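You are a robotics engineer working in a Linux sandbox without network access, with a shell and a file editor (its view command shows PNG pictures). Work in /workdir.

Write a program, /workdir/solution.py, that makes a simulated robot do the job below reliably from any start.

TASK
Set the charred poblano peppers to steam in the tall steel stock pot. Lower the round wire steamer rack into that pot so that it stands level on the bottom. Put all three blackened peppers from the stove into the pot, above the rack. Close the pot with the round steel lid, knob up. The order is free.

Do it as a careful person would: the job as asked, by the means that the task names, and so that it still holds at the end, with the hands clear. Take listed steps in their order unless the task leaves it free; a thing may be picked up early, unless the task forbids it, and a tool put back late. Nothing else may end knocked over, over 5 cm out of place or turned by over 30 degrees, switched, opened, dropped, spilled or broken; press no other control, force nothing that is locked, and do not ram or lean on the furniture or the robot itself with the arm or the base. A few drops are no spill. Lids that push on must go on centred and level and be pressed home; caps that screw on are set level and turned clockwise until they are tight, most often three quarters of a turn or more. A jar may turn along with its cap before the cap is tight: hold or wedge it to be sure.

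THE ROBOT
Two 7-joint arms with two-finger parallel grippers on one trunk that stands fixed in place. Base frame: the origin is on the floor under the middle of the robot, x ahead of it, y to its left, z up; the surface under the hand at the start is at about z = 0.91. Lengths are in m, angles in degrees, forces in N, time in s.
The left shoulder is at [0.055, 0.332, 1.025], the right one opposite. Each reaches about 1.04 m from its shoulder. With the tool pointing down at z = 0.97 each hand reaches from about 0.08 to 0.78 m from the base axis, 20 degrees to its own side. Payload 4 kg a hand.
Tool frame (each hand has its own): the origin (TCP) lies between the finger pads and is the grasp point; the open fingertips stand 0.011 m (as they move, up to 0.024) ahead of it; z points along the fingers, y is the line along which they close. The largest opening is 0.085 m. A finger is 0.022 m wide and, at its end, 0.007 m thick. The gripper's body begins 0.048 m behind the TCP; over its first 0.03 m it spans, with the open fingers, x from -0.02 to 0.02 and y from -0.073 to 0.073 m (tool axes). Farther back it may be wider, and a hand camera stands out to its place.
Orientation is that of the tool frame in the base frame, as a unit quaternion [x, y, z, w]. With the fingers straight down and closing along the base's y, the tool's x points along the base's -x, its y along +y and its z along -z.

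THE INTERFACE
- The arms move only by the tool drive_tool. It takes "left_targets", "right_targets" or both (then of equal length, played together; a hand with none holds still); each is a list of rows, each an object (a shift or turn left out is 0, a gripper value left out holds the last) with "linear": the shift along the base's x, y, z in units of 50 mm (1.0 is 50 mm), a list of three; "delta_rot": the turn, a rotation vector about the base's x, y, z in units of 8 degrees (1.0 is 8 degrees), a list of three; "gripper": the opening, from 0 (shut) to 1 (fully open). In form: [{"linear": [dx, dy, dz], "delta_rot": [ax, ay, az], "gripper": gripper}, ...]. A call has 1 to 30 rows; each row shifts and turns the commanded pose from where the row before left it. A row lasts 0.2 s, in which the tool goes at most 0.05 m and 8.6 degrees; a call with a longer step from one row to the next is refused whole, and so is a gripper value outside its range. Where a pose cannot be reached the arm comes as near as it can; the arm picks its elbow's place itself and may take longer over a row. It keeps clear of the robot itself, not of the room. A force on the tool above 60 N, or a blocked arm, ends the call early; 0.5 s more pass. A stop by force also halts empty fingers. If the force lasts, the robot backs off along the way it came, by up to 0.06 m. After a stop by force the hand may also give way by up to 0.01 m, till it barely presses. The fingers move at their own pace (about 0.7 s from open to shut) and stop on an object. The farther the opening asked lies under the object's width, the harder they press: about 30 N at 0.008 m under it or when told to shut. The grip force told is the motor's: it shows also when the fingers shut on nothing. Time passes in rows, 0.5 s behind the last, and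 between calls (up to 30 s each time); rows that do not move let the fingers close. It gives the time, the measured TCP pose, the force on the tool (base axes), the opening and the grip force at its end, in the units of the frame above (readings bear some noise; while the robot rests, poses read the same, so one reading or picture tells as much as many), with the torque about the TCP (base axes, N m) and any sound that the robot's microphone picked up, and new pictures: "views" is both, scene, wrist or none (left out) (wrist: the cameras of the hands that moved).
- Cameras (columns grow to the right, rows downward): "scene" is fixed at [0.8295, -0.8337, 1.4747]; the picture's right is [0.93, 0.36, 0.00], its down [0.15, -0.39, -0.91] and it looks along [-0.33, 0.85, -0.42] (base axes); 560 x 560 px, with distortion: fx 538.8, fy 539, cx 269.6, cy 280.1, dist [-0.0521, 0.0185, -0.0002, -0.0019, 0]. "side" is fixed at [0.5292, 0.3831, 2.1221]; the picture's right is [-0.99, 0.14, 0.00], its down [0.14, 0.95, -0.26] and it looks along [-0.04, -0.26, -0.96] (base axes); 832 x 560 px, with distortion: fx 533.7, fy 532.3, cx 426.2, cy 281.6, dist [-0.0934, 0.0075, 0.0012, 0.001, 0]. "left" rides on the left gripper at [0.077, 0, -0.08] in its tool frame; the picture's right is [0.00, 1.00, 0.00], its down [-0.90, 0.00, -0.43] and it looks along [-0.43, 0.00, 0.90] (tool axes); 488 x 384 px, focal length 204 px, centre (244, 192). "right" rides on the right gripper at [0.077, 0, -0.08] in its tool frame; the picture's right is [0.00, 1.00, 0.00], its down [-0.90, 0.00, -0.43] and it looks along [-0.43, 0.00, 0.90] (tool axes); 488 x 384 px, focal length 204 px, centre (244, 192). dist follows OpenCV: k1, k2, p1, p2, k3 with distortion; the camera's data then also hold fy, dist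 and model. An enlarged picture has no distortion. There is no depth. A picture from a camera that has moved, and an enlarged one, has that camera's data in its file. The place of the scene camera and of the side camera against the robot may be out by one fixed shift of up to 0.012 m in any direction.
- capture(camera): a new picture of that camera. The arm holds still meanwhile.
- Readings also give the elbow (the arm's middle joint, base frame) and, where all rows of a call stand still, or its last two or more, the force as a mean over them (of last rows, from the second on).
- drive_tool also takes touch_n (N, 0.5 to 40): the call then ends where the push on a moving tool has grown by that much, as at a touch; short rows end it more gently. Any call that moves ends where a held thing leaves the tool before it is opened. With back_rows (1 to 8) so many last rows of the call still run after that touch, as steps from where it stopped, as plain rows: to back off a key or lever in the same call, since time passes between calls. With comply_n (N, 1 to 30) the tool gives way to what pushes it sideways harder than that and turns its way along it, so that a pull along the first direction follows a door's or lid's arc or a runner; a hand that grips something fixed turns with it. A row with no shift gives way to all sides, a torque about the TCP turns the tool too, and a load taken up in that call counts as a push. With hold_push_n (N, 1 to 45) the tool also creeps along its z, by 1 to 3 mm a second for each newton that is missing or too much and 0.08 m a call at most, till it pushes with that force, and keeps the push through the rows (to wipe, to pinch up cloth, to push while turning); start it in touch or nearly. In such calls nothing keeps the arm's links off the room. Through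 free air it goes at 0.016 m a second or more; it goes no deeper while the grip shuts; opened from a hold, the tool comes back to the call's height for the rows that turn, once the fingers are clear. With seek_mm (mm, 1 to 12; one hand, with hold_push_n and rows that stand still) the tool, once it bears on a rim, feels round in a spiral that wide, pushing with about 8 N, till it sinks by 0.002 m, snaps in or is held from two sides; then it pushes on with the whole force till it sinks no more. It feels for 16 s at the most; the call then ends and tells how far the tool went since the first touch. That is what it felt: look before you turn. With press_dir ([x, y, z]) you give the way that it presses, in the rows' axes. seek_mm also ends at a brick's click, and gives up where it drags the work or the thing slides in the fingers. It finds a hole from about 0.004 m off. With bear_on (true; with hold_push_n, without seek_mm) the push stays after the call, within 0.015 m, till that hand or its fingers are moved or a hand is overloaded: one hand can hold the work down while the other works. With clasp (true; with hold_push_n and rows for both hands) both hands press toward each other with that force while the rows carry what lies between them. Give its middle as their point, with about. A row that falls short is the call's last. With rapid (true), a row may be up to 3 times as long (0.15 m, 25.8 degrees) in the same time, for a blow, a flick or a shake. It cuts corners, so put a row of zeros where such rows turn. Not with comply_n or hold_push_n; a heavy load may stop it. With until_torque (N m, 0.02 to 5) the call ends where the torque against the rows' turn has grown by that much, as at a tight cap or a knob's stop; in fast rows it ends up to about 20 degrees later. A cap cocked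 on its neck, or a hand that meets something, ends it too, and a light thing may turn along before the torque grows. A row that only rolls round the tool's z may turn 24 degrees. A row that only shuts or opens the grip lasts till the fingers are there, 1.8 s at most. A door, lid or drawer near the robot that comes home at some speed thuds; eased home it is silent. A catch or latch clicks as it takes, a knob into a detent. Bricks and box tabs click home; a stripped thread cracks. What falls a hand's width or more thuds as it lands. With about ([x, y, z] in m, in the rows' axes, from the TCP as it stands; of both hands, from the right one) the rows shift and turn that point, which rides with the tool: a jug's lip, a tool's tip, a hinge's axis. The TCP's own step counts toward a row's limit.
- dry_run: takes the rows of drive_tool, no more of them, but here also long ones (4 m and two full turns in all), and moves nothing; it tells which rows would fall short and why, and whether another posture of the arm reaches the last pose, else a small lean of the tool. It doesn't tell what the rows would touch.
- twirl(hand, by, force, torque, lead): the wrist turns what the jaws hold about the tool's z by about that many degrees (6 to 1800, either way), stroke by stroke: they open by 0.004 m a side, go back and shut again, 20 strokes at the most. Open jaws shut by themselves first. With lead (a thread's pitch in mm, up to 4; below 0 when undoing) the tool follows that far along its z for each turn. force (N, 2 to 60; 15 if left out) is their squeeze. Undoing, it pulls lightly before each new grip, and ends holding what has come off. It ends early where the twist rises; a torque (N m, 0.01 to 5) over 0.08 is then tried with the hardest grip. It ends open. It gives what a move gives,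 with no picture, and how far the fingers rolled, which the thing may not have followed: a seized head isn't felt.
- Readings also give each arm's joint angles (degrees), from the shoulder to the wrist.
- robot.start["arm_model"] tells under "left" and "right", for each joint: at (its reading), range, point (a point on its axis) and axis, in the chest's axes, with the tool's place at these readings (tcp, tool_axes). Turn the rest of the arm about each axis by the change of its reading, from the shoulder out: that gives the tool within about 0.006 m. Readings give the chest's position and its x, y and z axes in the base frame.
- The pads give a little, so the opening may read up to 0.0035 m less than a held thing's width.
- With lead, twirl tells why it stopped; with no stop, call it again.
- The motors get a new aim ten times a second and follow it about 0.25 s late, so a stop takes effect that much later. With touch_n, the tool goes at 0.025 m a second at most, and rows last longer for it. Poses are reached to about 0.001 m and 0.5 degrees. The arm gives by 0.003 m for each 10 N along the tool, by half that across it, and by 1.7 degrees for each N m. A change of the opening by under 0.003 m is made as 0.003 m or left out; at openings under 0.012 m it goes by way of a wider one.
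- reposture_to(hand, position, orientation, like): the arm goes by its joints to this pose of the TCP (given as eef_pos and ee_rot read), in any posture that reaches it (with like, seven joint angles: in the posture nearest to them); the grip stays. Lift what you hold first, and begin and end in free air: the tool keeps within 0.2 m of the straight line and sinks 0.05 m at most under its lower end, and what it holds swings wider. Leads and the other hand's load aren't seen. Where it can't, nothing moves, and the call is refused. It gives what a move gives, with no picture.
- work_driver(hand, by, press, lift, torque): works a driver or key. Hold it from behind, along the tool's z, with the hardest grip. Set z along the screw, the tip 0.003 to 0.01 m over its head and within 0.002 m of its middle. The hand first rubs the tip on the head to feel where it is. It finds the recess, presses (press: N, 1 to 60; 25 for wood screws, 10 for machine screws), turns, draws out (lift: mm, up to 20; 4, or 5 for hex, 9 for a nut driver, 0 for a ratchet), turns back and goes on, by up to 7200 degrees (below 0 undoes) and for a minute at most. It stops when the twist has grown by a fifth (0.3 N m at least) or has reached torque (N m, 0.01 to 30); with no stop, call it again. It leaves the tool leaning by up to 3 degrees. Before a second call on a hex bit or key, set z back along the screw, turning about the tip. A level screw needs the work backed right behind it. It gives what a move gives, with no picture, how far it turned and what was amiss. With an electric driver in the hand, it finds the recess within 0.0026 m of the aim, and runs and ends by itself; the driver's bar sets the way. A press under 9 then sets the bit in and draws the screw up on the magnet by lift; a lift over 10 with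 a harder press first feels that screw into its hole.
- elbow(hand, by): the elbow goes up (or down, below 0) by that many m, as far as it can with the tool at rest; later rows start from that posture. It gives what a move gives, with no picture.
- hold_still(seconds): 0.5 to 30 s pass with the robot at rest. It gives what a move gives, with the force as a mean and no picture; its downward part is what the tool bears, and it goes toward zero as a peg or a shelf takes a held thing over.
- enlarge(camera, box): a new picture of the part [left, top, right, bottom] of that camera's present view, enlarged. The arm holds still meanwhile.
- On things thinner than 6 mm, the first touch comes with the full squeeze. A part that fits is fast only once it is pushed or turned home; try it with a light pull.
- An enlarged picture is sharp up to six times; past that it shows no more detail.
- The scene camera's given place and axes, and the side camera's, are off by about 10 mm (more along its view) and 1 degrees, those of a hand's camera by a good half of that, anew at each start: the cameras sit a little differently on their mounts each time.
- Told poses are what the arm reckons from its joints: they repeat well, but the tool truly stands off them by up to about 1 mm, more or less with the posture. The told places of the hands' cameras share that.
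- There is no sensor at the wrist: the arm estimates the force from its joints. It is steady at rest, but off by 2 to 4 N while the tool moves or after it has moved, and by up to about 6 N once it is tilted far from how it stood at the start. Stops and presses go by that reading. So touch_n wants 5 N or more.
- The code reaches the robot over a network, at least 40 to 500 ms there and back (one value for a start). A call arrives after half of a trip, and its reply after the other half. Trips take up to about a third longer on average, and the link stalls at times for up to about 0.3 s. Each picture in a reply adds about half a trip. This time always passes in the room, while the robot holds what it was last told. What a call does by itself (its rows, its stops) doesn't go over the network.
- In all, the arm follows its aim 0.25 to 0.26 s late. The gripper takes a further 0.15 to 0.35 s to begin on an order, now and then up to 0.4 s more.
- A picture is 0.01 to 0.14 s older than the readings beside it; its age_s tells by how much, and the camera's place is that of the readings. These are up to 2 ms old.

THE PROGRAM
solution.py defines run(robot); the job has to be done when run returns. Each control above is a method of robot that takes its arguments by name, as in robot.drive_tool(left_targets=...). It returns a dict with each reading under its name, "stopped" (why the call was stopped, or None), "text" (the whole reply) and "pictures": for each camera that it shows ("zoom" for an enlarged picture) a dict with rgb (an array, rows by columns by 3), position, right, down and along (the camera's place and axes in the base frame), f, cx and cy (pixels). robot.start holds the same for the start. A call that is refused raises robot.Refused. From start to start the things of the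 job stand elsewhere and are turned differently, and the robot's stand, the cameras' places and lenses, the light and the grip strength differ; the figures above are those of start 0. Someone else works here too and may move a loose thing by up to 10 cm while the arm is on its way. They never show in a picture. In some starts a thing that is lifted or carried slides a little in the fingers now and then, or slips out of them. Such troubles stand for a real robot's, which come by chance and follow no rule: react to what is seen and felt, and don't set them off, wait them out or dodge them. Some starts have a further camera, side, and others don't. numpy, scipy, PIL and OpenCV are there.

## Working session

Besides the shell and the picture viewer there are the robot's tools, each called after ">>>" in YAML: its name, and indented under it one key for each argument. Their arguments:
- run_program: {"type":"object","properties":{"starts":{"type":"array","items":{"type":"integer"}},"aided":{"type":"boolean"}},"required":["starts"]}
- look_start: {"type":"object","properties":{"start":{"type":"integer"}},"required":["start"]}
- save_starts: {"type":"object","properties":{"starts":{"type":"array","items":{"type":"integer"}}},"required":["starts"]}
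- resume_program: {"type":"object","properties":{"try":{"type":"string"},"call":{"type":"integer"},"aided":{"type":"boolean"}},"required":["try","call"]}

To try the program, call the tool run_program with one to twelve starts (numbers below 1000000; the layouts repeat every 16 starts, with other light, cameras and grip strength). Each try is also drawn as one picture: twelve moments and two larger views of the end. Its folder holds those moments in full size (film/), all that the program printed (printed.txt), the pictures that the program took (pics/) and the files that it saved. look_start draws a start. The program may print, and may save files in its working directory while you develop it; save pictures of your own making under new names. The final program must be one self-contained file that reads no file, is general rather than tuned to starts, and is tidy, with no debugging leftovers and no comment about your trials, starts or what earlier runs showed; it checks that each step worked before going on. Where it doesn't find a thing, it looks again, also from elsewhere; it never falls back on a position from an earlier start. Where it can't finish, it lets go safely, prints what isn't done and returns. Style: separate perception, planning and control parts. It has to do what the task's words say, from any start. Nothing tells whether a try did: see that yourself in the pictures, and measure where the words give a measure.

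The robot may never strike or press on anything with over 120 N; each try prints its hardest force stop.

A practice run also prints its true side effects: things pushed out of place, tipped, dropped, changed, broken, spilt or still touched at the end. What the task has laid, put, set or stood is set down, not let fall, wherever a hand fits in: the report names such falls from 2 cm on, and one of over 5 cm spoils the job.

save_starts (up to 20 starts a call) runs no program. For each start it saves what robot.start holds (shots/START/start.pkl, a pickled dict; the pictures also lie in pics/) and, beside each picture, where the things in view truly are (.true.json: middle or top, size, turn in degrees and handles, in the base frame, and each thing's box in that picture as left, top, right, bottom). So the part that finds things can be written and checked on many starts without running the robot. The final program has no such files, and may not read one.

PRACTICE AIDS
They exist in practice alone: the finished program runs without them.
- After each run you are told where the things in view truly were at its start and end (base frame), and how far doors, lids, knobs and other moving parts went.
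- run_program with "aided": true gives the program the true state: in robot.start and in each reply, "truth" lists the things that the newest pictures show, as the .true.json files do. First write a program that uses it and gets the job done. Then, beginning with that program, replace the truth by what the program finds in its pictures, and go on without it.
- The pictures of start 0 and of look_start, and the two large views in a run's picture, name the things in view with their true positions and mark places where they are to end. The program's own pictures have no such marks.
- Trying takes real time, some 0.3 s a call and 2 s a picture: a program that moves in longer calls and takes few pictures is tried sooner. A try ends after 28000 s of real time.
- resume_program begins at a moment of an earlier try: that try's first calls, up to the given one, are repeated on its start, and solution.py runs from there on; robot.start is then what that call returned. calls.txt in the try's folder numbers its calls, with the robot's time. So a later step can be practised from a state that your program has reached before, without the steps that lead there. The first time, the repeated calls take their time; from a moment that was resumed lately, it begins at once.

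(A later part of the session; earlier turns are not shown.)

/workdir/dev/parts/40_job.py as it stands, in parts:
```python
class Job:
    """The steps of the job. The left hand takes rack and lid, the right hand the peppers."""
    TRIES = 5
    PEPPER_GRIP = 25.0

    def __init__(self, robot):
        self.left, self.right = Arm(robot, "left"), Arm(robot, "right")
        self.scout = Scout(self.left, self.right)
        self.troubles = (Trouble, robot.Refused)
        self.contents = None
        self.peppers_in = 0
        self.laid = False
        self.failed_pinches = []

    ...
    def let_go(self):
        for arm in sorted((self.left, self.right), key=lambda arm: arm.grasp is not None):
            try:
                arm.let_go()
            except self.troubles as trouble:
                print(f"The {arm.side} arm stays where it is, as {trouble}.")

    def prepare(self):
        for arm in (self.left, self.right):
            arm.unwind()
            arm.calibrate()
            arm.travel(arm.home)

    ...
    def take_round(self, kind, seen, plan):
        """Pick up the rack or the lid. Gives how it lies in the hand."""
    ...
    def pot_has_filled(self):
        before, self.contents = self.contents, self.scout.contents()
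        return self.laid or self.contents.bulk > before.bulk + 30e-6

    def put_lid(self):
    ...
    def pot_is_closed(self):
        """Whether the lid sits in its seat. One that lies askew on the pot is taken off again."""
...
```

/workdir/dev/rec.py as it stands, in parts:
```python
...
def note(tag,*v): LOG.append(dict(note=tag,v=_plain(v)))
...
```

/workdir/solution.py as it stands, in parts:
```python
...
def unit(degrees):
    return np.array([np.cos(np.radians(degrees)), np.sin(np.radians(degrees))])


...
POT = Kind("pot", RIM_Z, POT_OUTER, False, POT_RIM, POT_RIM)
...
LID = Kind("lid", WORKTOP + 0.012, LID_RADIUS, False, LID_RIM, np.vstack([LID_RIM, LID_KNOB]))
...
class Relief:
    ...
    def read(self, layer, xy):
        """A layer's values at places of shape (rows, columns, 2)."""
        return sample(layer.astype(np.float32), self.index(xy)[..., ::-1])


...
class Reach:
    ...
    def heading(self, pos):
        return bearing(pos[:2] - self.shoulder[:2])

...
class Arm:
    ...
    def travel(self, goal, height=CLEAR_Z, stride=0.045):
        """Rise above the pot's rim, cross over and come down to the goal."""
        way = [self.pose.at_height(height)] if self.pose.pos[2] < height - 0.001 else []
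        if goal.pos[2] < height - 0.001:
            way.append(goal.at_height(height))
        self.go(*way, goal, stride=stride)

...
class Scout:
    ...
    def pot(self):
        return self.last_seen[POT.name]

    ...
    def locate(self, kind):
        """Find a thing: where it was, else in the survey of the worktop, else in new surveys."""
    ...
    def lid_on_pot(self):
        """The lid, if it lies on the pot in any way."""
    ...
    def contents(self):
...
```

```bash
cd /workdir/dev; python rep.py 014_start17 014_start28 | cut -c1-220; for s in 20 23 24 25 26 27; do echo $s; python rep.py 014_start$s | grep -E "TROUBLE|contents|gap|lid on|rack in|REACH" | cut -c1-150 | tr '\n' '|'; echo; done; grep -il "thud\|heard" /workdir/runs/014_*/calls.txt
```

```text
== 014_start17
   40 inspect pot S([0.4968 0.0659 1.1033] tilt 0.0 yaw 0 sc 0.81)
   42 inspect rack S([0.8074 0.2081 0.9514] tilt 0.0 yaw 90 sc 0.66)
   42 grasp cost 1.9211 pose P([0.8075 0.2201 0.954 ] -90 [ 8. 13.]) opening 0.0510 width 0.0450
   46 hover S([0.8083 0.2072 0.9495] tilt 0.7 yaw 89 sc 0.67) S([0.8074 0.2081 0.949 ] tilt 0.0 yaw 90 sc 0.66)
   48 width 0.0436 32.1000 0.0450
   49   truth rack [0.818 0.206 1.19 ] yaw 91.0 tilt 24
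   50   truth rack [0.498 0.066 1.177] yaw 150.0 tilt 1
   51 in hand S([0.497  0.0667 1.1939] tilt 1.2 yaw 150 sc 0.61) S([0.4968 0.0659 1.195 ] tilt 0.0 yaw 149 sc 0.66)
   51 pot S([0.497  0.0659 1.102 ] tilt 0.0 yaw 0 sc 0.52) S([0.4968 0.0659 1.102 ] tilt 0.0 yaw 0 sc 0.81)
   51 landing P([0.4867 0.0711 0.9603] -31 [ 6.8 13.2])
   52   truth rack [0.498 0.065 1.157] yaw 150.0 tilt 1
   53   truth rack [0.499 0.065 1.006] yaw 150.0 tilt 1
   54   truth rack [0.498 0.065 0.951] yaw 150.0 tilt 1
   55 STOP ['lower', 'put_rack'] stopped in row 12 (left hand): the force on the tool changed by as muc [0.486  0.0706 0.9598] [ 0.9 -0.3  2.1]
   55   truth rack [0.499 0.065 0.936] yaw 151.0 tilt 0
   55 gap -0.0005
   61 inspect pot S([0.4966 0.0658 1.1019] tilt 0.0 yaw 0 sc 0.82)
   62 rack in pot S([0.4969 0.0663 0.954 ] tilt 0.0 yaw 150 sc 0.57) 0.5478
   65 inspect pot S([0.4978 0.0671 1.1019] tilt 0.0 yaw 0 sc 0.76)
   79 contents bulk 0
   93 wide  pep([ 0.64  -0.376] [ 0.971  0.039 -0.   ] ax -141 a 105) pep([ 0.603 -0.294] [0.966 0.013 0.053] ax 68 a 35) pep([ 0.667 -0.263] [ 0.962 -0.1   -0.134] ax 75 a 40)
   107 close  pep([ 0.639 -0.376] [ 0.971  0.042 -0.004] ax -142 a 105) pep([ 0.604 -0.292] [ 0.965 -0.005  0.05 ] ax 66 a 40) pep([ 0.665 -0.263] [ 0.963 -0.045 -0.152] ax 72 a 44)
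   107 pinch cost 2.2426 pose P([ 0.6024 -0.2947  0.9774] 66 [0. 0.]) opening 0.0520 width 0.0420
   111 dark 0.8829
   125 width 0.0408 25.1000
   126   truth A [ 0.601 -0.296  0.978] yaw 71.0 tilt 3
   128 width 0.0408 25.1000
   129   truth A [ 0.602 -0.297  1.003] yaw 71.0 tilt 3
   129 width 0.0408 25.0000
   130   truth A [ 0.601 -0.296  1.15 ] yaw 71.0 tilt 3
   131   truth A [ 0.602 -0.296  1.19 ] yaw 71.0 tilt 6
   131 width 0.0408 25.0000
   132   truth A [0.497 0.067 1.189] yaw 32.0 tilt 8
   133 pot S([0.4978 0.0672 1.102 ] tilt 0.0 yaw 0 sc 0.60) S([0.4978 0.0671 1.102 ] tilt 0.0 yaw 0 sc 0.76)
   133 landing P([0.4628 0.0462 0.9872] 28 [0. 0.]) 0.0408 24.6000
   134 width 0.0408 25.4000
   135   truth A [0.475 0.052 1.05 ] yaw 32.0 tilt 3
   136   truth A [0.463 0.045 1.026] yaw 32.0 tilt 3
   137   truth A [0.463 0.045 0.991] yaw 32.0 tilt 3
   138 STOP ['lower', 'lay_pepper'] stopped in row 12 (right hand): the force on the tool changed by as mu [0.463 0.046 0.982] [-1.2  0.2  2.7]
   138   truth A [0.463 0.045 0.973] yaw 32.0 tilt 3
   138 gap -0.0052
   139   truth A [0.464 0.044 0.973] yaw 32.0 tilt 0
   144 inspect pot S([0.4974 0.0673 1.1025] tilt 0.0 yaw 0 sc 0.77)
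   158 contents bulk 55
   172 close  pep([ 0.637 -0.378] [0.971 0.055 0.   ] ax -143 a 105) pep([ 0.665 -0.264] [ 0.962 -0.029 -0.141] ax 71 a 42)
   172 pinch cost 0.7907 pose P([ 0.6626 -0.2695  0.9686] 66 [0. 0.]) opening 0.0750 width 0.0550
   176 dark 0.8229
   192 width 0.0496 25.1000
   193   truth B [ 0.663 -0.264  0.97 ] yaw 73.0 tilt 13
   197 width 0.0492 30.8000
   198   truth B [ 0.663 -0.264  0.996] yaw 73.0 tilt 13
   198 width 0.0492 30.1000
   199   truth B [ 0.665 -0.265  1.142] yaw 72.0 tilt 18
   200   truth B [ 0.665 -0.264  1.192] yaw 72.0 tilt 20
   200 width 0.0492 30.3000
   201   truth B [0.503 0.052 1.192] yaw -49.0 tilt 8
   202   truth B [0.497 0.065 1.192] yaw -54.0 tilt 8
   203 pot S([0.4981 0.0663 1.102 ] tilt 0.0 yaw 0 sc 0.54) S([0.4974 0.0673 1.102 ] tilt 0.0 yaw 0 sc 0.77)
   203 landing P([0.5051 0.1083 0.9939] -62 [ 0. 16.]) 0.0488 30.4000
   204 width 0.0488 30.2000
   205   truth B [0.507 0.089 1.055] yaw -54.0 tilt 8
   206   truth B [0.511 0.102 1.035] yaw -54.0 tilt 8
   207   truth B [0.511 0.103 1.   ] yaw -54.0 tilt 8
   208 STOP ['lower', 'lay_pepper'] stopped in row 16 (right hand): the force on the tool changed by as mu [0.5049 0.1081 0.9833] [ 0.4 -0.7  4.1]
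   208   truth A [0.459 0.042 0.973] yaw 29.0 tilt 0
   208   truth B [0.511 0.103 0.976] yaw -55.0 tilt 6
   208 gap -0.0106
   209   truth B [0.512 0.104 0.974] yaw -55.0 tilt 0
   214 inspect pot S([0.4977 0.0674 1.1017] tilt 0.0 yaw 0 sc 0.77)
   228 contents bulk 136
   242 close  pep([ 0.639 -0.377] [ 0.971  0.045 -0.004] ax -141 a 110)
   242 pinch cost 6.2305 pose P([ 0.6131 -0.3981  0.9679] 34 [0. 0.]) opening 0.0840 width 0.0760
   246 dark 0.8276
   263 width 0.0708 25.1000
   264   truth C [ 0.635 -0.385  0.98 ] yaw -144.0 tilt 0
   265 width 0.0708 25.1000
   266   truth C [ 0.635 -0.385  1.005] yaw -144.0 tilt 0
   268 width 0.0704 30.3000
   269   truth C [ 0.636 -0.385  1.151] yaw -144.0 tilt 0
   270   truth C [ 0.635 -0.384  1.203] yaw -144.0 tilt 5
   270 width 0.0704 30.9000
   271   truth C [0.493 0.063 1.202] yaw 179.0 tilt 6
   272 pot S([0.4982 0.0673 1.102 ] tilt 0.0 yaw 0 sc 0.51) S([0.4977 0.0674 1.102 ] tilt 0.0 yaw 0 sc 0.77)
   272 landing P([0.4912 0.0603 0.9994] -2 [0. 0.]) 0.0700 30.3000
   273 width 0.0700 30.1000
   274   truth C [0.515 0.058 1.058] yaw 179.0 tilt 1
   275   truth C [0.519 0.057 1.049] yaw 179.0 tilt 1
   276   truth C [0.519 0.058 1.014] yaw 179.0 tilt 1
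   277 STOP ['lower', 'lay_pepper'] stopped in row 7 (right hand): the force on the tool changed by as muc [0.4905 0.0599 1.0051] [-2.1 -2.7  2.2]
   277   truth A [0.456 0.041 0.973] yaw 29.0 tilt 1
   277   truth C [0.519 0.057 1.006] yaw 179.0 tilt 8
   277 gap 0.0057
   278   truth C [0.528 0.048 0.997] yaw 178.0 tilt 28
   283 inspect pot S([0.4976 0.0672 1.1021] tilt 0.0 yaw 0 sc 0.78)
   297 contents bulk 595
   300 inspect pot S([0.4966 0.0657 1.1021] tilt 0.0 yaw 0 sc 0.83)
   302 inspect lid S([0.4498 0.419  0.9217] tilt 0.0 yaw 0 sc 0.64)
   302 grasp cost 0.0000 pose P([0.4498 0.419  0.973 ] 13 [2.8 0. ]) opening 0.0700 width 0.0390
   306 hover S([0.45   0.4192 0.9218] tilt 0.8 yaw 0 sc 0.68) S([0.4498 0.419  0.924 ] tilt 0.0 yaw 0 sc 0.64)
   308 width 0.0408 32.8000 0.0390
   309   truth lid [0.451 0.419 1.178] yaw -95.0 tilt 0
   311   truth lid [0.498 0.066 1.178] yaw -138.0 tilt 0
   312 in hand S([0.4966 0.0667 1.1588] tilt 0.6 yaw -44 sc 0.55) S([0.4966 0.0657 1.161 ] tilt 0.0 yaw -44 sc 0.64)
   313 watcher S([0.4988 0.0682 1.102 ] tilt 0.0 yaw 0 sc 0.25) S([0.4966 0.0657 1.102 ] tilt 0.0 yaw 0 sc 0.83)
   315   truth lid [0.498 0.065 1.142] yaw -138.0 tilt 1
   316 STOP ['lower', 'put_lid'] stopped in row 11 (left hand): the force on the tool changed by as muc [0.4966 0.0642 1.1576] [1.5 1.2 0.2]
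   316   truth lid [0.497 0.064 1.127] yaw -138.0 tilt 0
   316 gap 0.0044
   322 lid on pot S([0.4961 0.0648 1.1059] tilt 0.5 yaw 0 sc 0.63) 0.5728 S([0.4966 0.0657 1.102 ] tilt 0.0 yaw 0 sc 0.83)
== 014_start28
   40 inspect pot S([0.7274 0.0113 1.1034] tilt 0.0 yaw 0 sc 0.77)
   42 inspect rack S([0.7581 0.3465 0.9512] tilt 0.0 yaw 93 sc 0.70)
   42 grasp cost 1.1825 pose P([0.7575 0.3585 0.954 ] -87 [12.  4.]) opening 0.0510 width 0.0450
   46 hover S([0.759  0.3465 0.9498] tilt 0.0 yaw 94 sc 0.72) S([0.7581 0.3465 0.949 ] tilt 0.0 yaw 93 sc 0.70)
   48 width 0.0448 34.9000 0.0450
   49   truth rack [0.769 0.347 1.188] yaw -85.0 tilt 23
   50   truth rack [0.736 0.009 1.182] yaw -37.0 tilt 18
   51 in hand S([0.7311 0.0116 1.1983] tilt 18.2 yaw 143 sc 0.76) S([0.7282 0.0108 1.1989] tilt 18.2 yaw 144 sc 0.70)
   51 pot S([0.7275 0.0111 1.102 ] tilt 0.0 yaw 0 sc 0.58) S([0.7274 0.0113 1.102 ] tilt 0.0 yaw 0 sc 0.77)
   51 landing P([0.7151 0.0172 0.9603] -36 [12.1  4. ])
   52   truth rack [0.732 0.008 1.161] yaw -36.0 tilt 16
   53   truth rack [0.728 0.01  1.007] yaw -35.0 tilt 4
   54   truth rack [0.727 0.011 0.951] yaw -35.0 tilt 0
   55 STOP ['lower', 'put_rack'] stopped in row 11 (left hand): the force on the tool changed by as muc [0.7167 0.0175 0.9586] [ 0.1 -1.8  4.2]
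   55   truth rack [0.727 0.011 0.936] yaw -35.0 tilt 0
   55 gap -0.0017
   61 inspect pot S([0.7273 0.0111 1.1017] tilt 0.0 yaw 0 sc 0.78)
   62 rack in pot S([0.7243 0.0095 0.954 ] tilt 0.0 yaw 145 sc 0.56) 0.5132
   65 inspect pot S([0.7281 0.0101 1.1029] tilt 0.0 yaw 0 sc 0.67)
   79 contents bulk 0
   93 wide  pep([ 0.638 -0.379] [ 0.971  0.037 -0.022] ax -142 a 107) pep([ 0.604 -0.296] [0.964 0.025 0.052] ax 66 a 41) pep([ 0.664 -0.27 ] [ 0.962 -0.122 -0.099] ax 73 a 40)
   107 close  pep([ 0.636 -0.38 ] [ 0.971  0.041 -0.02 ] ax -142 a 103) pep([ 0.603 -0.296] [ 0.963 -0.011  0.046] ax 68 a 41) pep([ 0.664 -0.268] [ 0.961 -0.048 -0.131] ax 70 a 44)
   107 pinch cost 1.9432 pose P([ 0.6008 -0.2981  0.9758] 68 [0. 0.]) opening 0.0530 width 0.0390
   111 dark 0.8646
   122 width 0.0409 25.8000
   123   truth A [ 0.601 -0.296  0.977] yaw 72.0 tilt 2
   123 width 0.0409 26.0000
   124   truth A [ 0.601 -0.297  1.002] yaw 72.0 tilt 2
   124 width 0.0409 26.1000
   125   truth A [ 0.601 -0.297  1.153] yaw 72.0 tilt 2
   126   truth A [ 0.602 -0.297  1.192] yaw 72.0 tilt 5
   126 width 0.0409 25.7000
   127   truth A [0.726 0.009 1.193] yaw 132.0 tilt 34
   128 pot S([0.7259 0.0114 1.102 ] tilt 0.0 yaw 0 sc 0.43) S([0.7281 0.0101 1.102 ] tilt 0.0 yaw 0 sc 0.67)
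   128 landing P([ 0.7679 -0.0166  0.9887] 132 [ -7.3 -11.3]) 0.0409 26.0000
   129 width 0.0409 26.2000
   130   truth A [ 0.75  -0.004  1.058] yaw 134.0 tilt 23
   131   truth A [ 0.769 -0.015  1.031] yaw 134.0 tilt 23
   132   truth A [ 0.769 -0.014  0.997] yaw 135.0 tilt 21
   133 STOP ['lower', 'lay_pepper'] stopped in row 11 (right hand): the force on the tool changed by as mu [ 0.7667 -0.016   0.9876] [-1.8  0.4 -0.3]
   133   truth A [ 0.768 -0.014  0.98 ] yaw 135.0 tilt 20
   133 gap -0.0011
   134   truth A [ 0.775 -0.013  0.973] yaw 135.0 tilt 0
   140 inspect pot S([0.7279 0.0104 1.1021] tilt 0.0 yaw 0 sc 0.69)
   154 contents bulk 73
   168 close  pep([ 0.637 -0.38 ] [ 0.971  0.045 -0.011] ax -143 a 109) pep([ 0.664 -0.267] [ 0.961 -0.024 -0.149] ax 71 a 42)
   168 pinch cost 0.8729 pose P([ 0.6637 -0.267   0.9676] 71 [0. 0.]) opening 0.0740 width 0.0540
   172 dark 0.8486
   175   truth B [ 0.666 -0.265  0.964] yaw 74.0 tilt 11
   187 width 0.0493 26.4000
   188   truth B [ 0.665 -0.264  0.971] yaw 74.0 tilt 10
   188 width 0.0493 26.4000
   189   truth B [ 0.665 -0.264  0.996] yaw 74.0 tilt 10
   189 width 0.0493 26.4000
   190   truth B [ 0.665 -0.265  1.143] yaw 73.0 tilt 15
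   191   truth B [ 0.665 -0.264  1.192] yaw 73.0 tilt 16
   191 width 0.0493 26.0000
   192   truth B [0.731 0.009 1.195] yaw 14.0 tilt 24
   193 pot S([0.7285 0.0101 1.102 ] tilt 0.0 yaw 0 sc 0.68) S([0.7279 0.0104 1.102 ] tilt 0.0 yaw 0 sc 0.69)
   193 landing P([0.7005 0.0311 0.9851] 12 [ 9.4 16.4]) 0.0493 26.1000
   194 width 0.0493 26.3000
   195   truth B [0.715 0.025 1.054] yaw 16.0 tilt 12
   196   truth B [0.705 0.034 1.028] yaw 16.0 tilt 11
   197   truth B [0.705 0.034 0.992] yaw 16.0 tilt 10
   198 STOP ['lower', 'lay_pepper'] stopped in row 12 (right hand): the force on the tool changed by as mu [0.7011 0.0312 0.9818] [-3.   0.2  2.4]
   198   truth A [ 0.777 -0.016  0.973] yaw 138.0 tilt 1
   198   truth B [0.705 0.035 0.976] yaw 16.0 tilt 10
   198 gap -0.0033
   199   truth rack [0.726 0.006 0.936] yaw -33.0 tilt 0
   199   truth B [0.701 0.033 0.974] yaw 21.0 tilt 1
   204 inspect pot S([0.7279 0.0101 1.1022] tilt 0.0 yaw 0 sc 0.70)
   218 contents bulk 113
   232 close  pep([ 0.635 -0.381] [ 0.971  0.075 -0.004] ax -139 a 108)
   232 pinch cost 6.0966 pose P([ 0.6171 -0.4015  0.9668] 41 [0. 0.]) opening 0.0850 width 0.0790
   236 dark 0.8093
   240   truth C [ 0.638 -0.385  0.972] yaw -143.0 tilt 0
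   250 width 0.0725 26.1000
   251   truth C [ 0.637 -0.385  0.98 ] yaw -143.0 tilt 0
   251 width 0.0725 26.5000
   252   truth C [ 0.637 -0.385  1.005] yaw -143.0 tilt 0
   252 width 0.0725 26.1000
   253   truth C [ 0.637 -0.385  1.155] yaw -143.0 tilt 0
   254   truth C [ 0.637 -0.385  1.206] yaw -143.0 tilt 5
   254 width 0.0725 25.7000
   255   truth C [0.723 0.006 1.207] yaw 128.0 tilt 31
   256 pot S([0.7977 0.0839 1.102 ] tilt 0.0 yaw 0 sc 0.26) S([0.7279 0.0101 1.102 ] tilt 0.0 yaw 0 sc 0.70)
   256 landing P([0.7209 0.0171 0.9964] -48 [ 1.4 13.1]) 0.0725 26.1000
   257 width 0.0725 26.0000
   258   truth C [ 0.736 -0.001  1.062] yaw 129.0 tilt 17
   259   truth C [ 0.738 -0.002  1.053] yaw 129.0 tilt 17
   260   truth C [ 0.738 -0.002  1.017] yaw 129.0 tilt 15
   261 STOP ['lower', 'lay_pepper'] stopped in row 7 (right hand): the force on the tool changed by as muc [0.7218 0.0161 1.0084] [-1.2 -0.4  2.4]
   261   truth C [ 0.738 -0.002  1.01 ] yaw 130.0 tilt 14
   261 gap 0.0120
   262   truth C [ 0.738 -0.003  1.01 ] yaw 129.0 tilt 16
   267 inspect pot S([0.7278 0.0102 1.1018] tilt 0.0 yaw 0 sc 0.69)
   281 contents bulk 712
   284 inspect pot S([0.7274 0.0111 1.102 ] tilt 0.0 yaw 0 sc 0.78)
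   286 inspect lid S([0.4495 0.3184 0.9256] tilt 0.0 yaw 0 sc 0.55)
   286 grasp cost 0.0000 pose P([0.4495 0.3184 0.973 ] -2 [33.8  0. ]) opening 0.0700 width 0.0390
   289   truth lid [0.475 0.249 0.942] yaw 2.0 tilt 0
   290 hover S([0.4383 0.3036 0.9148] tilt 12.4 yaw 0 sc 0.11) S([0.4495 0.3184 0.924 ] tilt 0.0 yaw 0 sc 0.55)
   290 TROUBLE the thing to take has moved
   298 lid on pot S([0.7288 0.0104 1.084 ] tilt 1.0 yaw 0 sc 0.72) 0.1529 S([0.7274 0.0111 1.102 ] tilt 0.0 yaw 0 sc 0.78)
   300 inspect pot S([0.7272 0.0112 1.102 ] tilt 0.0 yaw 0 sc 0.79)
   302 inspect lid S([0.4552 0.2741 0.8975] tilt 0.0 yaw 0 sc 0.13)
   305 inspect lid S([0.4747 0.2498 0.926 ] tilt 0.0 yaw 0 sc 0.56)
   305 grasp cost 0.0000 pose P([0.4747 0.2498 0.973 ] -11 [33.8  0. ]) opening 0.0700 width 0.0390
   309 hover S([0.4758 0.2488 0.9219] tilt 0.9 yaw -0 sc 0.74) S([0.4747 0.2498 0.924 ] tilt 0.0 yaw 0 sc 0.56)
   311 width 0.0409 34.4000 0.0390
   312   truth lid [0.476 0.25  1.179] yaw 2.0 tilt 0
   314   truth lid [0.729 0.01  1.179] yaw -13.0 tilt 0
   315 in hand S([0.7284 0.0109 1.1582] tilt 0.9 yaw -14 sc 0.47) S([0.7272 0.0112 1.161 ] tilt 0.0 yaw -14 sc 0.56)
   316 watcher S([0.7219 0.007  1.102 ] tilt 0.0 yaw 0 sc 0.33) S([0.7272 0.0112 1.102 ] tilt 0.0 yaw 0 sc 0.79)
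   318   truth lid [0.726 0.011 1.143] yaw -13.0 tilt 1
   319 STOP ['lower', 'put_lid'] stopped in row 13 (left hand): the force on the tool changed by as muc [0.7247 0.0114 1.1577] [-0.2  0.7  1.8]
   319   truth lid [0.726 0.011 1.126] yaw -13.0 tilt 0
   319 gap 0.0039
   325 lid on pot S([0.7267 0.0103 1.1065] tilt 0.8 yaw 0 sc 0.58) 0.5634 S([0.7272 0.0112 1.102 ] tilt 0.0 yaw 0 sc 0.79)
20
   55 gap -0.0011|   62 rack in pot S([0.5518 0.0208 0.954 ] tilt 0.0 yaw 150 sc 0.63) 0.5329|   79 contents bulk 0|   135 gap -0.0046|   155 contents bulk 58|   201 gap -0.0092|   221 contents bulk 132|   275 gap 0.0031|   295 contents bulk 501|   304 TROUBLE the thing to take has moved|   312 lid on pot S([0.5602 0.023  1.0857] tilt 8.8 yaw -0 sc 0.65) 0.1265 S([0.5512 0.0205 1.102 ] tilt 0.0 yaw 0 sc 0.78)|   333 gap 0.0050|   339 lid on pot S([0.5524 0.0201 1.1065] tilt 0.5 yaw -0 sc 0.53) 0.5214 S([0.5513 0.0204 1.102 ] tilt 0.0 yaw 0 sc 0.79)|
23
   56 gap -0.0027|   63 rack in pot S([0.503  0.0215 0.954 ] tilt 0.0 yaw 145 sc 0.61) 0.5363|   80 contents bulk 0|   143 gap -0.0025|   163 contents bulk 54|   210 gap -0.0040|   230 contents bulk 149|   279 gap 0.0029|   299 contents bulk 582|   318 gap 0.0064|   324 lid on pot S([0.5025 0.0194 1.1061] tilt 0.6 yaw -0 sc 0.60) 0.5217 S([0.5023 0.0206 1.102 ] tilt 0.0 yaw 0 sc 0.81)|
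24
   55 gap 0.0002|   62 rack in pot S([ 0.5518 -0.0291  0.954 ] tilt 0.0 yaw 142 sc 0.62) 0.6020|   79 contents bulk 0|   134 gap -0.0040|   154 contents bulk 58|   197 gap -0.0009|   217 contents bulk 136|   258 gap 0.0073|   278 contents bulk 560|   297 gap 0.0058|   303 lid on pot S([ 0.5514 -0.0306  1.106 ] tilt 0.8 yaw -0 sc 0.54) 0.5476 S([ 0.5517 -0.0302  1.102 ] tilt 0.0 yaw 0 sc 0.78)|
25
   55 gap -0.0011|   62 rack in pot S([ 0.5486 -0.0322  0.954 ] tilt 0.0 yaw 147 sc 0.60) 0.4844|   79 contents bulk 0|   137 gap -0.0044|   157 contents bulk 56|   208 gap -0.0023|   228 contents bulk 140|   272 gap 0.0073|   292 contents bulk 535|   311 gap 0.0050|   317 lid on pot S([ 0.5507 -0.033   1.1056] tilt 0.8 yaw -0 sc 0.58) 0.6069 S([ 0.55  -0.032  1.102] tilt 0.0 yaw 0 sc 0.81)|
26
   55 gap -0.0008|   62 rack in pot S([ 0.5503 -0.0282  0.954 ] tilt 0.0 yaw 143 sc 0.56) 0.5047|   79 contents bulk 0|   140 gap -0.0050|   160 contents bulk 58|   208 gap -0.0029|   228 contents bulk 136|   274 gap -0.0082|   294 contents bulk 519|   313 gap 0.0051|   319 lid on pot S([ 0.5492 -0.0298  1.1061] tilt 0.5 yaw 0 sc 0.56) 0.5356 S([ 0.5502 -0.0293  1.102 ] tilt 0.0 yaw 0 sc 0.85)|
27
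   55 gap 0.0008|   62 rack in pot S([0.4941 0.0505 0.954 ] tilt 0.0 yaw 148 sc 0.64) 0.6158|   79 contents bulk 1|   132 gap -0.0033|   152 contents bulk 55|   200 gap -0.0103|   220 contents bulk 128|   265 gap 0.0079|   285 contents bulk 487|   304 gap 0.0074|   305 gap after seek [-0.004   0.0024  0.0027] 01, 1.0247]|   311 lid on pot S([0.4939 0.0516 1.1062] tilt 0.4 yaw 0 sc 0.61) 0.4717 S([0.4926 0.0515 1.102 ] tilt 0.0 yaw 0 sc 0.80)|
```

View /workdir/runs/014_start28/film.png

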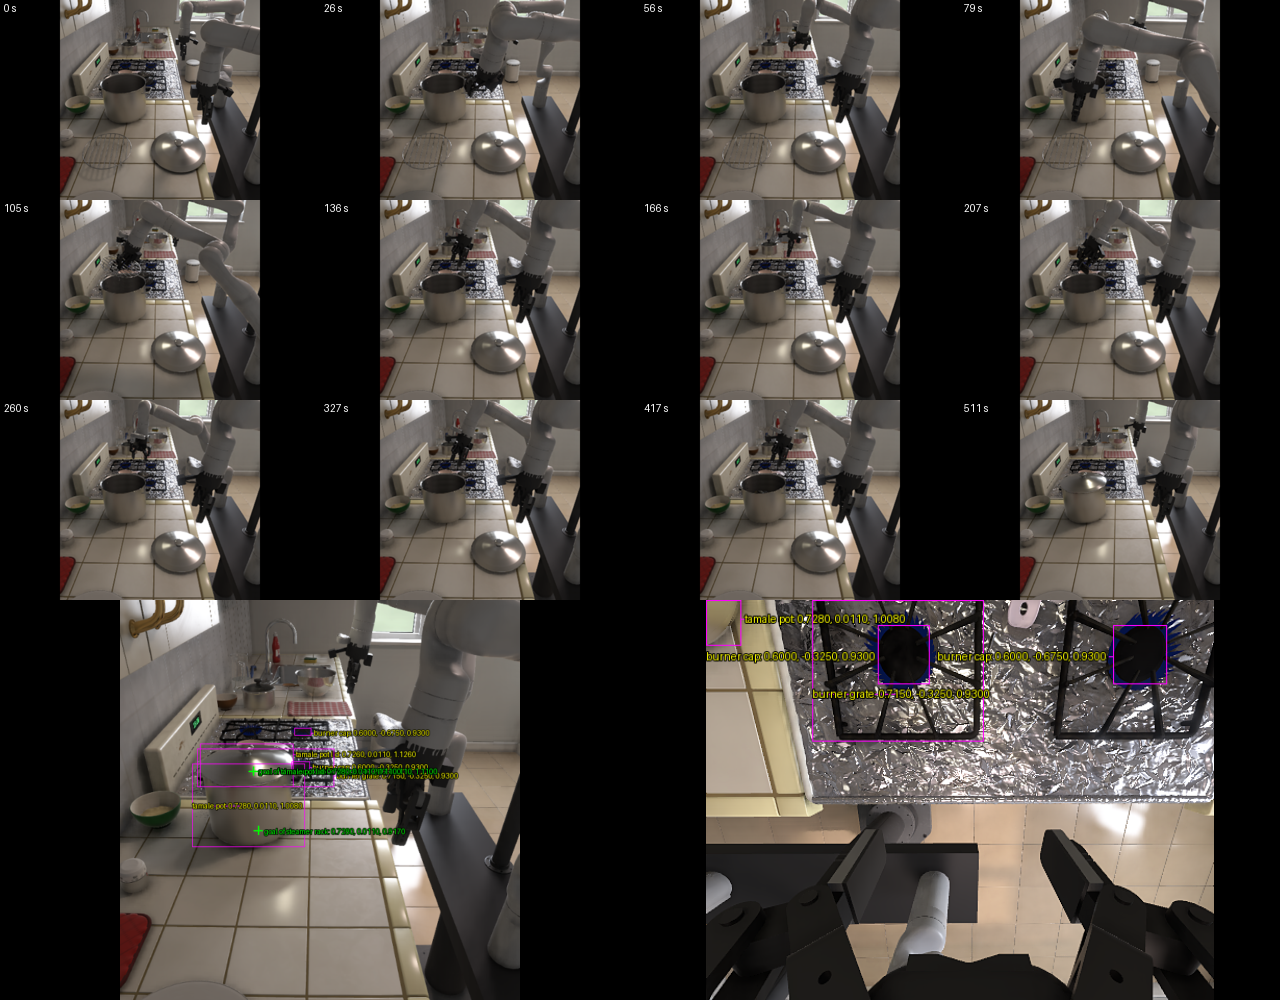

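```bash
cd /workdir/dev; python - <<'E'
def sub(p,a,b):
    s=open(p).read(); assert s.count(a)==1,(p,a,s.count(a)); open(p,'w').write(s.replace(a,b))
p='parts/40_job.py'
sub(p,'''        before, self.contents = self.contents, self.scout.contents()
        return self.laid or self.contents.bulk > before.bulk + 30e-6
''','''        """Whether one more pepper is seen in the pot. Laying one may make the heap settle."""
        before, self.contents = self.contents, self.scout.contents()
        expected = self.PEPPER_BULK * self.peppers_in if self.laid else before.bulk
        return self.contents.bulk > expected + self.PEPPER_BULK
''')
sub(p,'''    PEPPER_GRIP = 25.0
''','''    PEPPER_GRIP = 25.0
    PEPPER_BULK = 28e-6     # the least that a pepper adds to the contents of the pot
''')
E
cp -r parts parts_v2
cat > lidtest.py <<'E'

_pose_for=pose_for
OFF=np.zeros(3)
def pose_for(held,pos,yaw):
    if sys._getframe(1).f_code.co_name=='put_lid': pos=pos+OFF
    return _pose_for(held,pos,yaw)
def run(robot):
    job=Job(robot);sc=job.scout;arm=job.left
    job.prepare();sc.locate(POT)
    seek=arm.feel_for_seat
    for k,(d,ang,use) in enumerate([(0.005,30,1),(0.008,150,1),(0.012,270,1),(0.005,200,0),(0.009,80,0),(0.018,320,0),(0.003,100,0)]):
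        OFF[:2]=d*unit(ang)
        arm.feel_for_seat=seek if use else (lambda:None)
        note('TRIAL',d,ang,use)
        try:
            job.right.travel(job.right.home)
            job.put_lid()
            ok=job.pot_is_closed();note('CLOSED',ok)
            if ok:
                lid=sc.lid_on_pot()
                held = job.take_round(LID, lid, plan_knob_pinch)
                rest = sc.last_seen[LID.name].pos
                arm.grasp = arm.grasp._replace(pose=pose_for(held, rest, arm.reach.heading(rest)))
                arm.let_go()
        except Trouble as t:
            note('TROUBLE',str(t));job.let_go()
E
cat parts/*.py lidtest.py rec.py > ../solution.py
```

```text
(no output)
```

>>> run_program:
  starts: [24,28]
  aided: true

```text
start 24: the program ran to its end; ended at 666 s after 333 calls; force stops 0; side effects: none; picture: runs/015_start24/film.png
truly, at the start (base frame, m): steamer rack middle [0.831, 0.185, 0.931], turned 179.0 degrees; tamale pot top [0.551, -0.031, 0.918], turned -179.0 degrees; charred poblano pepper middle [0.651, -0.297, 0.968], turned 70.0 degrees; tamale pot middle [0.551, -0.03, 1.009], turned -179.0 degrees; charred poblano pepper middle [0.713, -0.265, 0.964], turned 73.0 degrees; charred poblano pepper middle [0.685, -0.384, 0.972], turned -144.0 degrees; tamale pot lid middle [0.543, 0.345, 0.942], turned -154.0 degrees; left rear burner knob middle [0.414, -0.305, 0.832], turned to 128.0 degrees (shut 0.0, open 170.0); left front burner knob middle [0.414, -0.195, 0.832], turned to 128.0 degrees (shut 0.0, open 170.0); burner cap middle [0.65, -0.325, 0.93], turned -90.0 degrees; oven dial middle [0.414, -0.5, 0.832], turned to 0.0 degrees (shut 0.0, open 270.0); burner grate middle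 [0.765, -0.325, 0.93], turned -90.0 degrees
truly, at the end (base frame, m): steamer rack middle [0.831, 0.185, 0.931], turned 179.0 degrees; tamale pot top [0.545, -0.037, 0.918], turned 177.0 degrees; charred poblano pepper middle [0.651, -0.297, 0.968], turned 70.0 degrees; tamale pot middle [0.545, -0.036, 1.009], turned 177.0 degrees; charred poblano pepper middle [0.713, -0.265, 0.964], turned 73.0 degrees; charred poblano pepper middle [0.685, -0.384, 0.972], turned -144.0 degrees; tamale pot lid middle [0.559, -0.049, 1.131], turned 176.0 degrees; burner cap middle [0.65, -0.325, 0.93], turned -90.0 degrees; oven dial middle [0.414, -0.5, 0.832], turned to 0.0 degrees (shut 0.0, open 270.0); left rear burner knob middle [0.414, -0.305, 0.832], turned to 128.0 degrees (shut 0.0, open 170.0); tongs middle [0.507, 0.722, 0.927], turned 0.0 degrees; left front burner knob middle [0.414, -0.195, 0.832], turned to 128.0 degrees (shut 0.0, open 170.0); burner grate middle [0.765, -0.325, 0.93], turned -90.0 degrees; burner cap middle [0.65, -0.675, 0.93], turned -90.0 degrees
truly, parts that move: left rear burner knob turns from 0 (shut) to 170 (open) degrees: 128 at the start, 128 to 128 on the way, 128 at the end; left front burner knob turns from 0 (shut) to 170 (open) degrees: 128 at the start, 128 to 128 on the way, 128 at the end; oven dial turns from 0 (shut) to 270 (open) degrees: 0 at the start, 0 to 0 on the way, 0 at the end; top drawer slides from 0 (shut) to 475 (open) mm: 0 at the start, 0 to 0 on the way, 0 at the end; dial turns from 0 (shut) to 355 (open) degrees: 0 at the start, 0 to 0 on the way, 0 at the end

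start 28: the program ran to its end; ended at 664 s after 316 calls; force stops 0; side effects: none; picture: runs/015_start28/film.png
truly, at the start (base frame, m): steamer rack middle [0.759, 0.347, 0.931], turned -87.0 degrees; tamale pot top [0.728, 0.011, 0.917], turned -13.0 degrees; charred poblano pepper middle [0.601, -0.297, 0.968], turned 70.0 degrees; tamale pot middle [0.728, 0.011, 1.008], turned -13.0 degrees; charred poblano pepper middle [0.663, -0.265, 0.964], turned 73.0 degrees; charred poblano pepper middle [0.635, -0.384, 0.972], turned -144.0 degrees; tamale pot lid middle [0.45, 0.317, 0.942], turned 1.0 degrees; left rear burner knob middle [0.364, -0.305, 0.832], turned to 128.0 degrees (shut 0.0, open 170.0); burner cap middle [0.6, -0.325, 0.93], turned -90.0 degrees; left front burner knob middle [0.364, -0.195, 0.832], turned to 128.0 degrees (shut 0.0, open 170.0); oven dial middle [0.364, -0.5, 0.832], turned to 0.0 degrees (shut 0.0, open 270.0); burner grate middle [0.715, -0.325, 0.93], turned -90.0 degrees; tongs middle [0.457, 0.722, 0.927], turned 0.0 degrees
truly, at the end (base frame, m): steamer rack middle [0.759, 0.347, 0.931], turned -87.0 degrees; tamale pot top [0.725, 0.009, 0.917], turned -16.0 degrees; charred poblano pepper middle [0.601, -0.297, 0.968], turned 70.0 degrees; tamale pot middle [0.725, 0.009, 1.008], turned -16.0 degrees; charred poblano pepper middle [0.663, -0.265, 0.964], turned 73.0 degrees; charred poblano pepper middle [0.635, -0.384, 0.972], turned -144.0 degrees; tamale pot lid middle [0.474, 0.259, 0.942], turned 0.0 degrees; burner cap middle [0.6, -0.325, 0.93], turned -90.0 degrees; left rear burner knob middle [0.364, -0.305, 0.832], turned to 128.0 degrees (shut 0.0, open 170.0);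 burner grate middle [0.715, -0.325, 0.93], turned -90.0 degrees; tongs middle [0.457, 0.722, 0.927], turned 0.0 degrees; burner cap middle [0.6, -0.675, 0.93], turned -90.0 degrees; left front burner knob middle [0.364, -0.195, 0.832], turned to 128.0 degrees (shut 0.0, open 170.0)
truly, parts that move: left rear burner knob turns from 0 (shut) to 170 (open) degrees: 128 at the start, 128 to 128 on the way, 128 at the end; left front burner knob turns from 0 (shut) to 170 (open) degrees: 128 at the start, 128 to 128 on the way, 128 at the end; oven dial turns from 0 (shut) to 270 (open) degrees: 0 at the start, 0 to 0 on the way, 0 at the end; top drawer slides from 0 (shut) to 475 (open) mm: 0 at the start, 0 to 0 on the way, 0 at the end; dial turns from 0 (shut) to 355 (open) degrees: 0 at the start, 0 to 0 on the way, 0 at the end; second drawer slides from 0 (shut) to 475 (open) mm: 0 at the start, 0 to 0 on the way, 0 at the end
```

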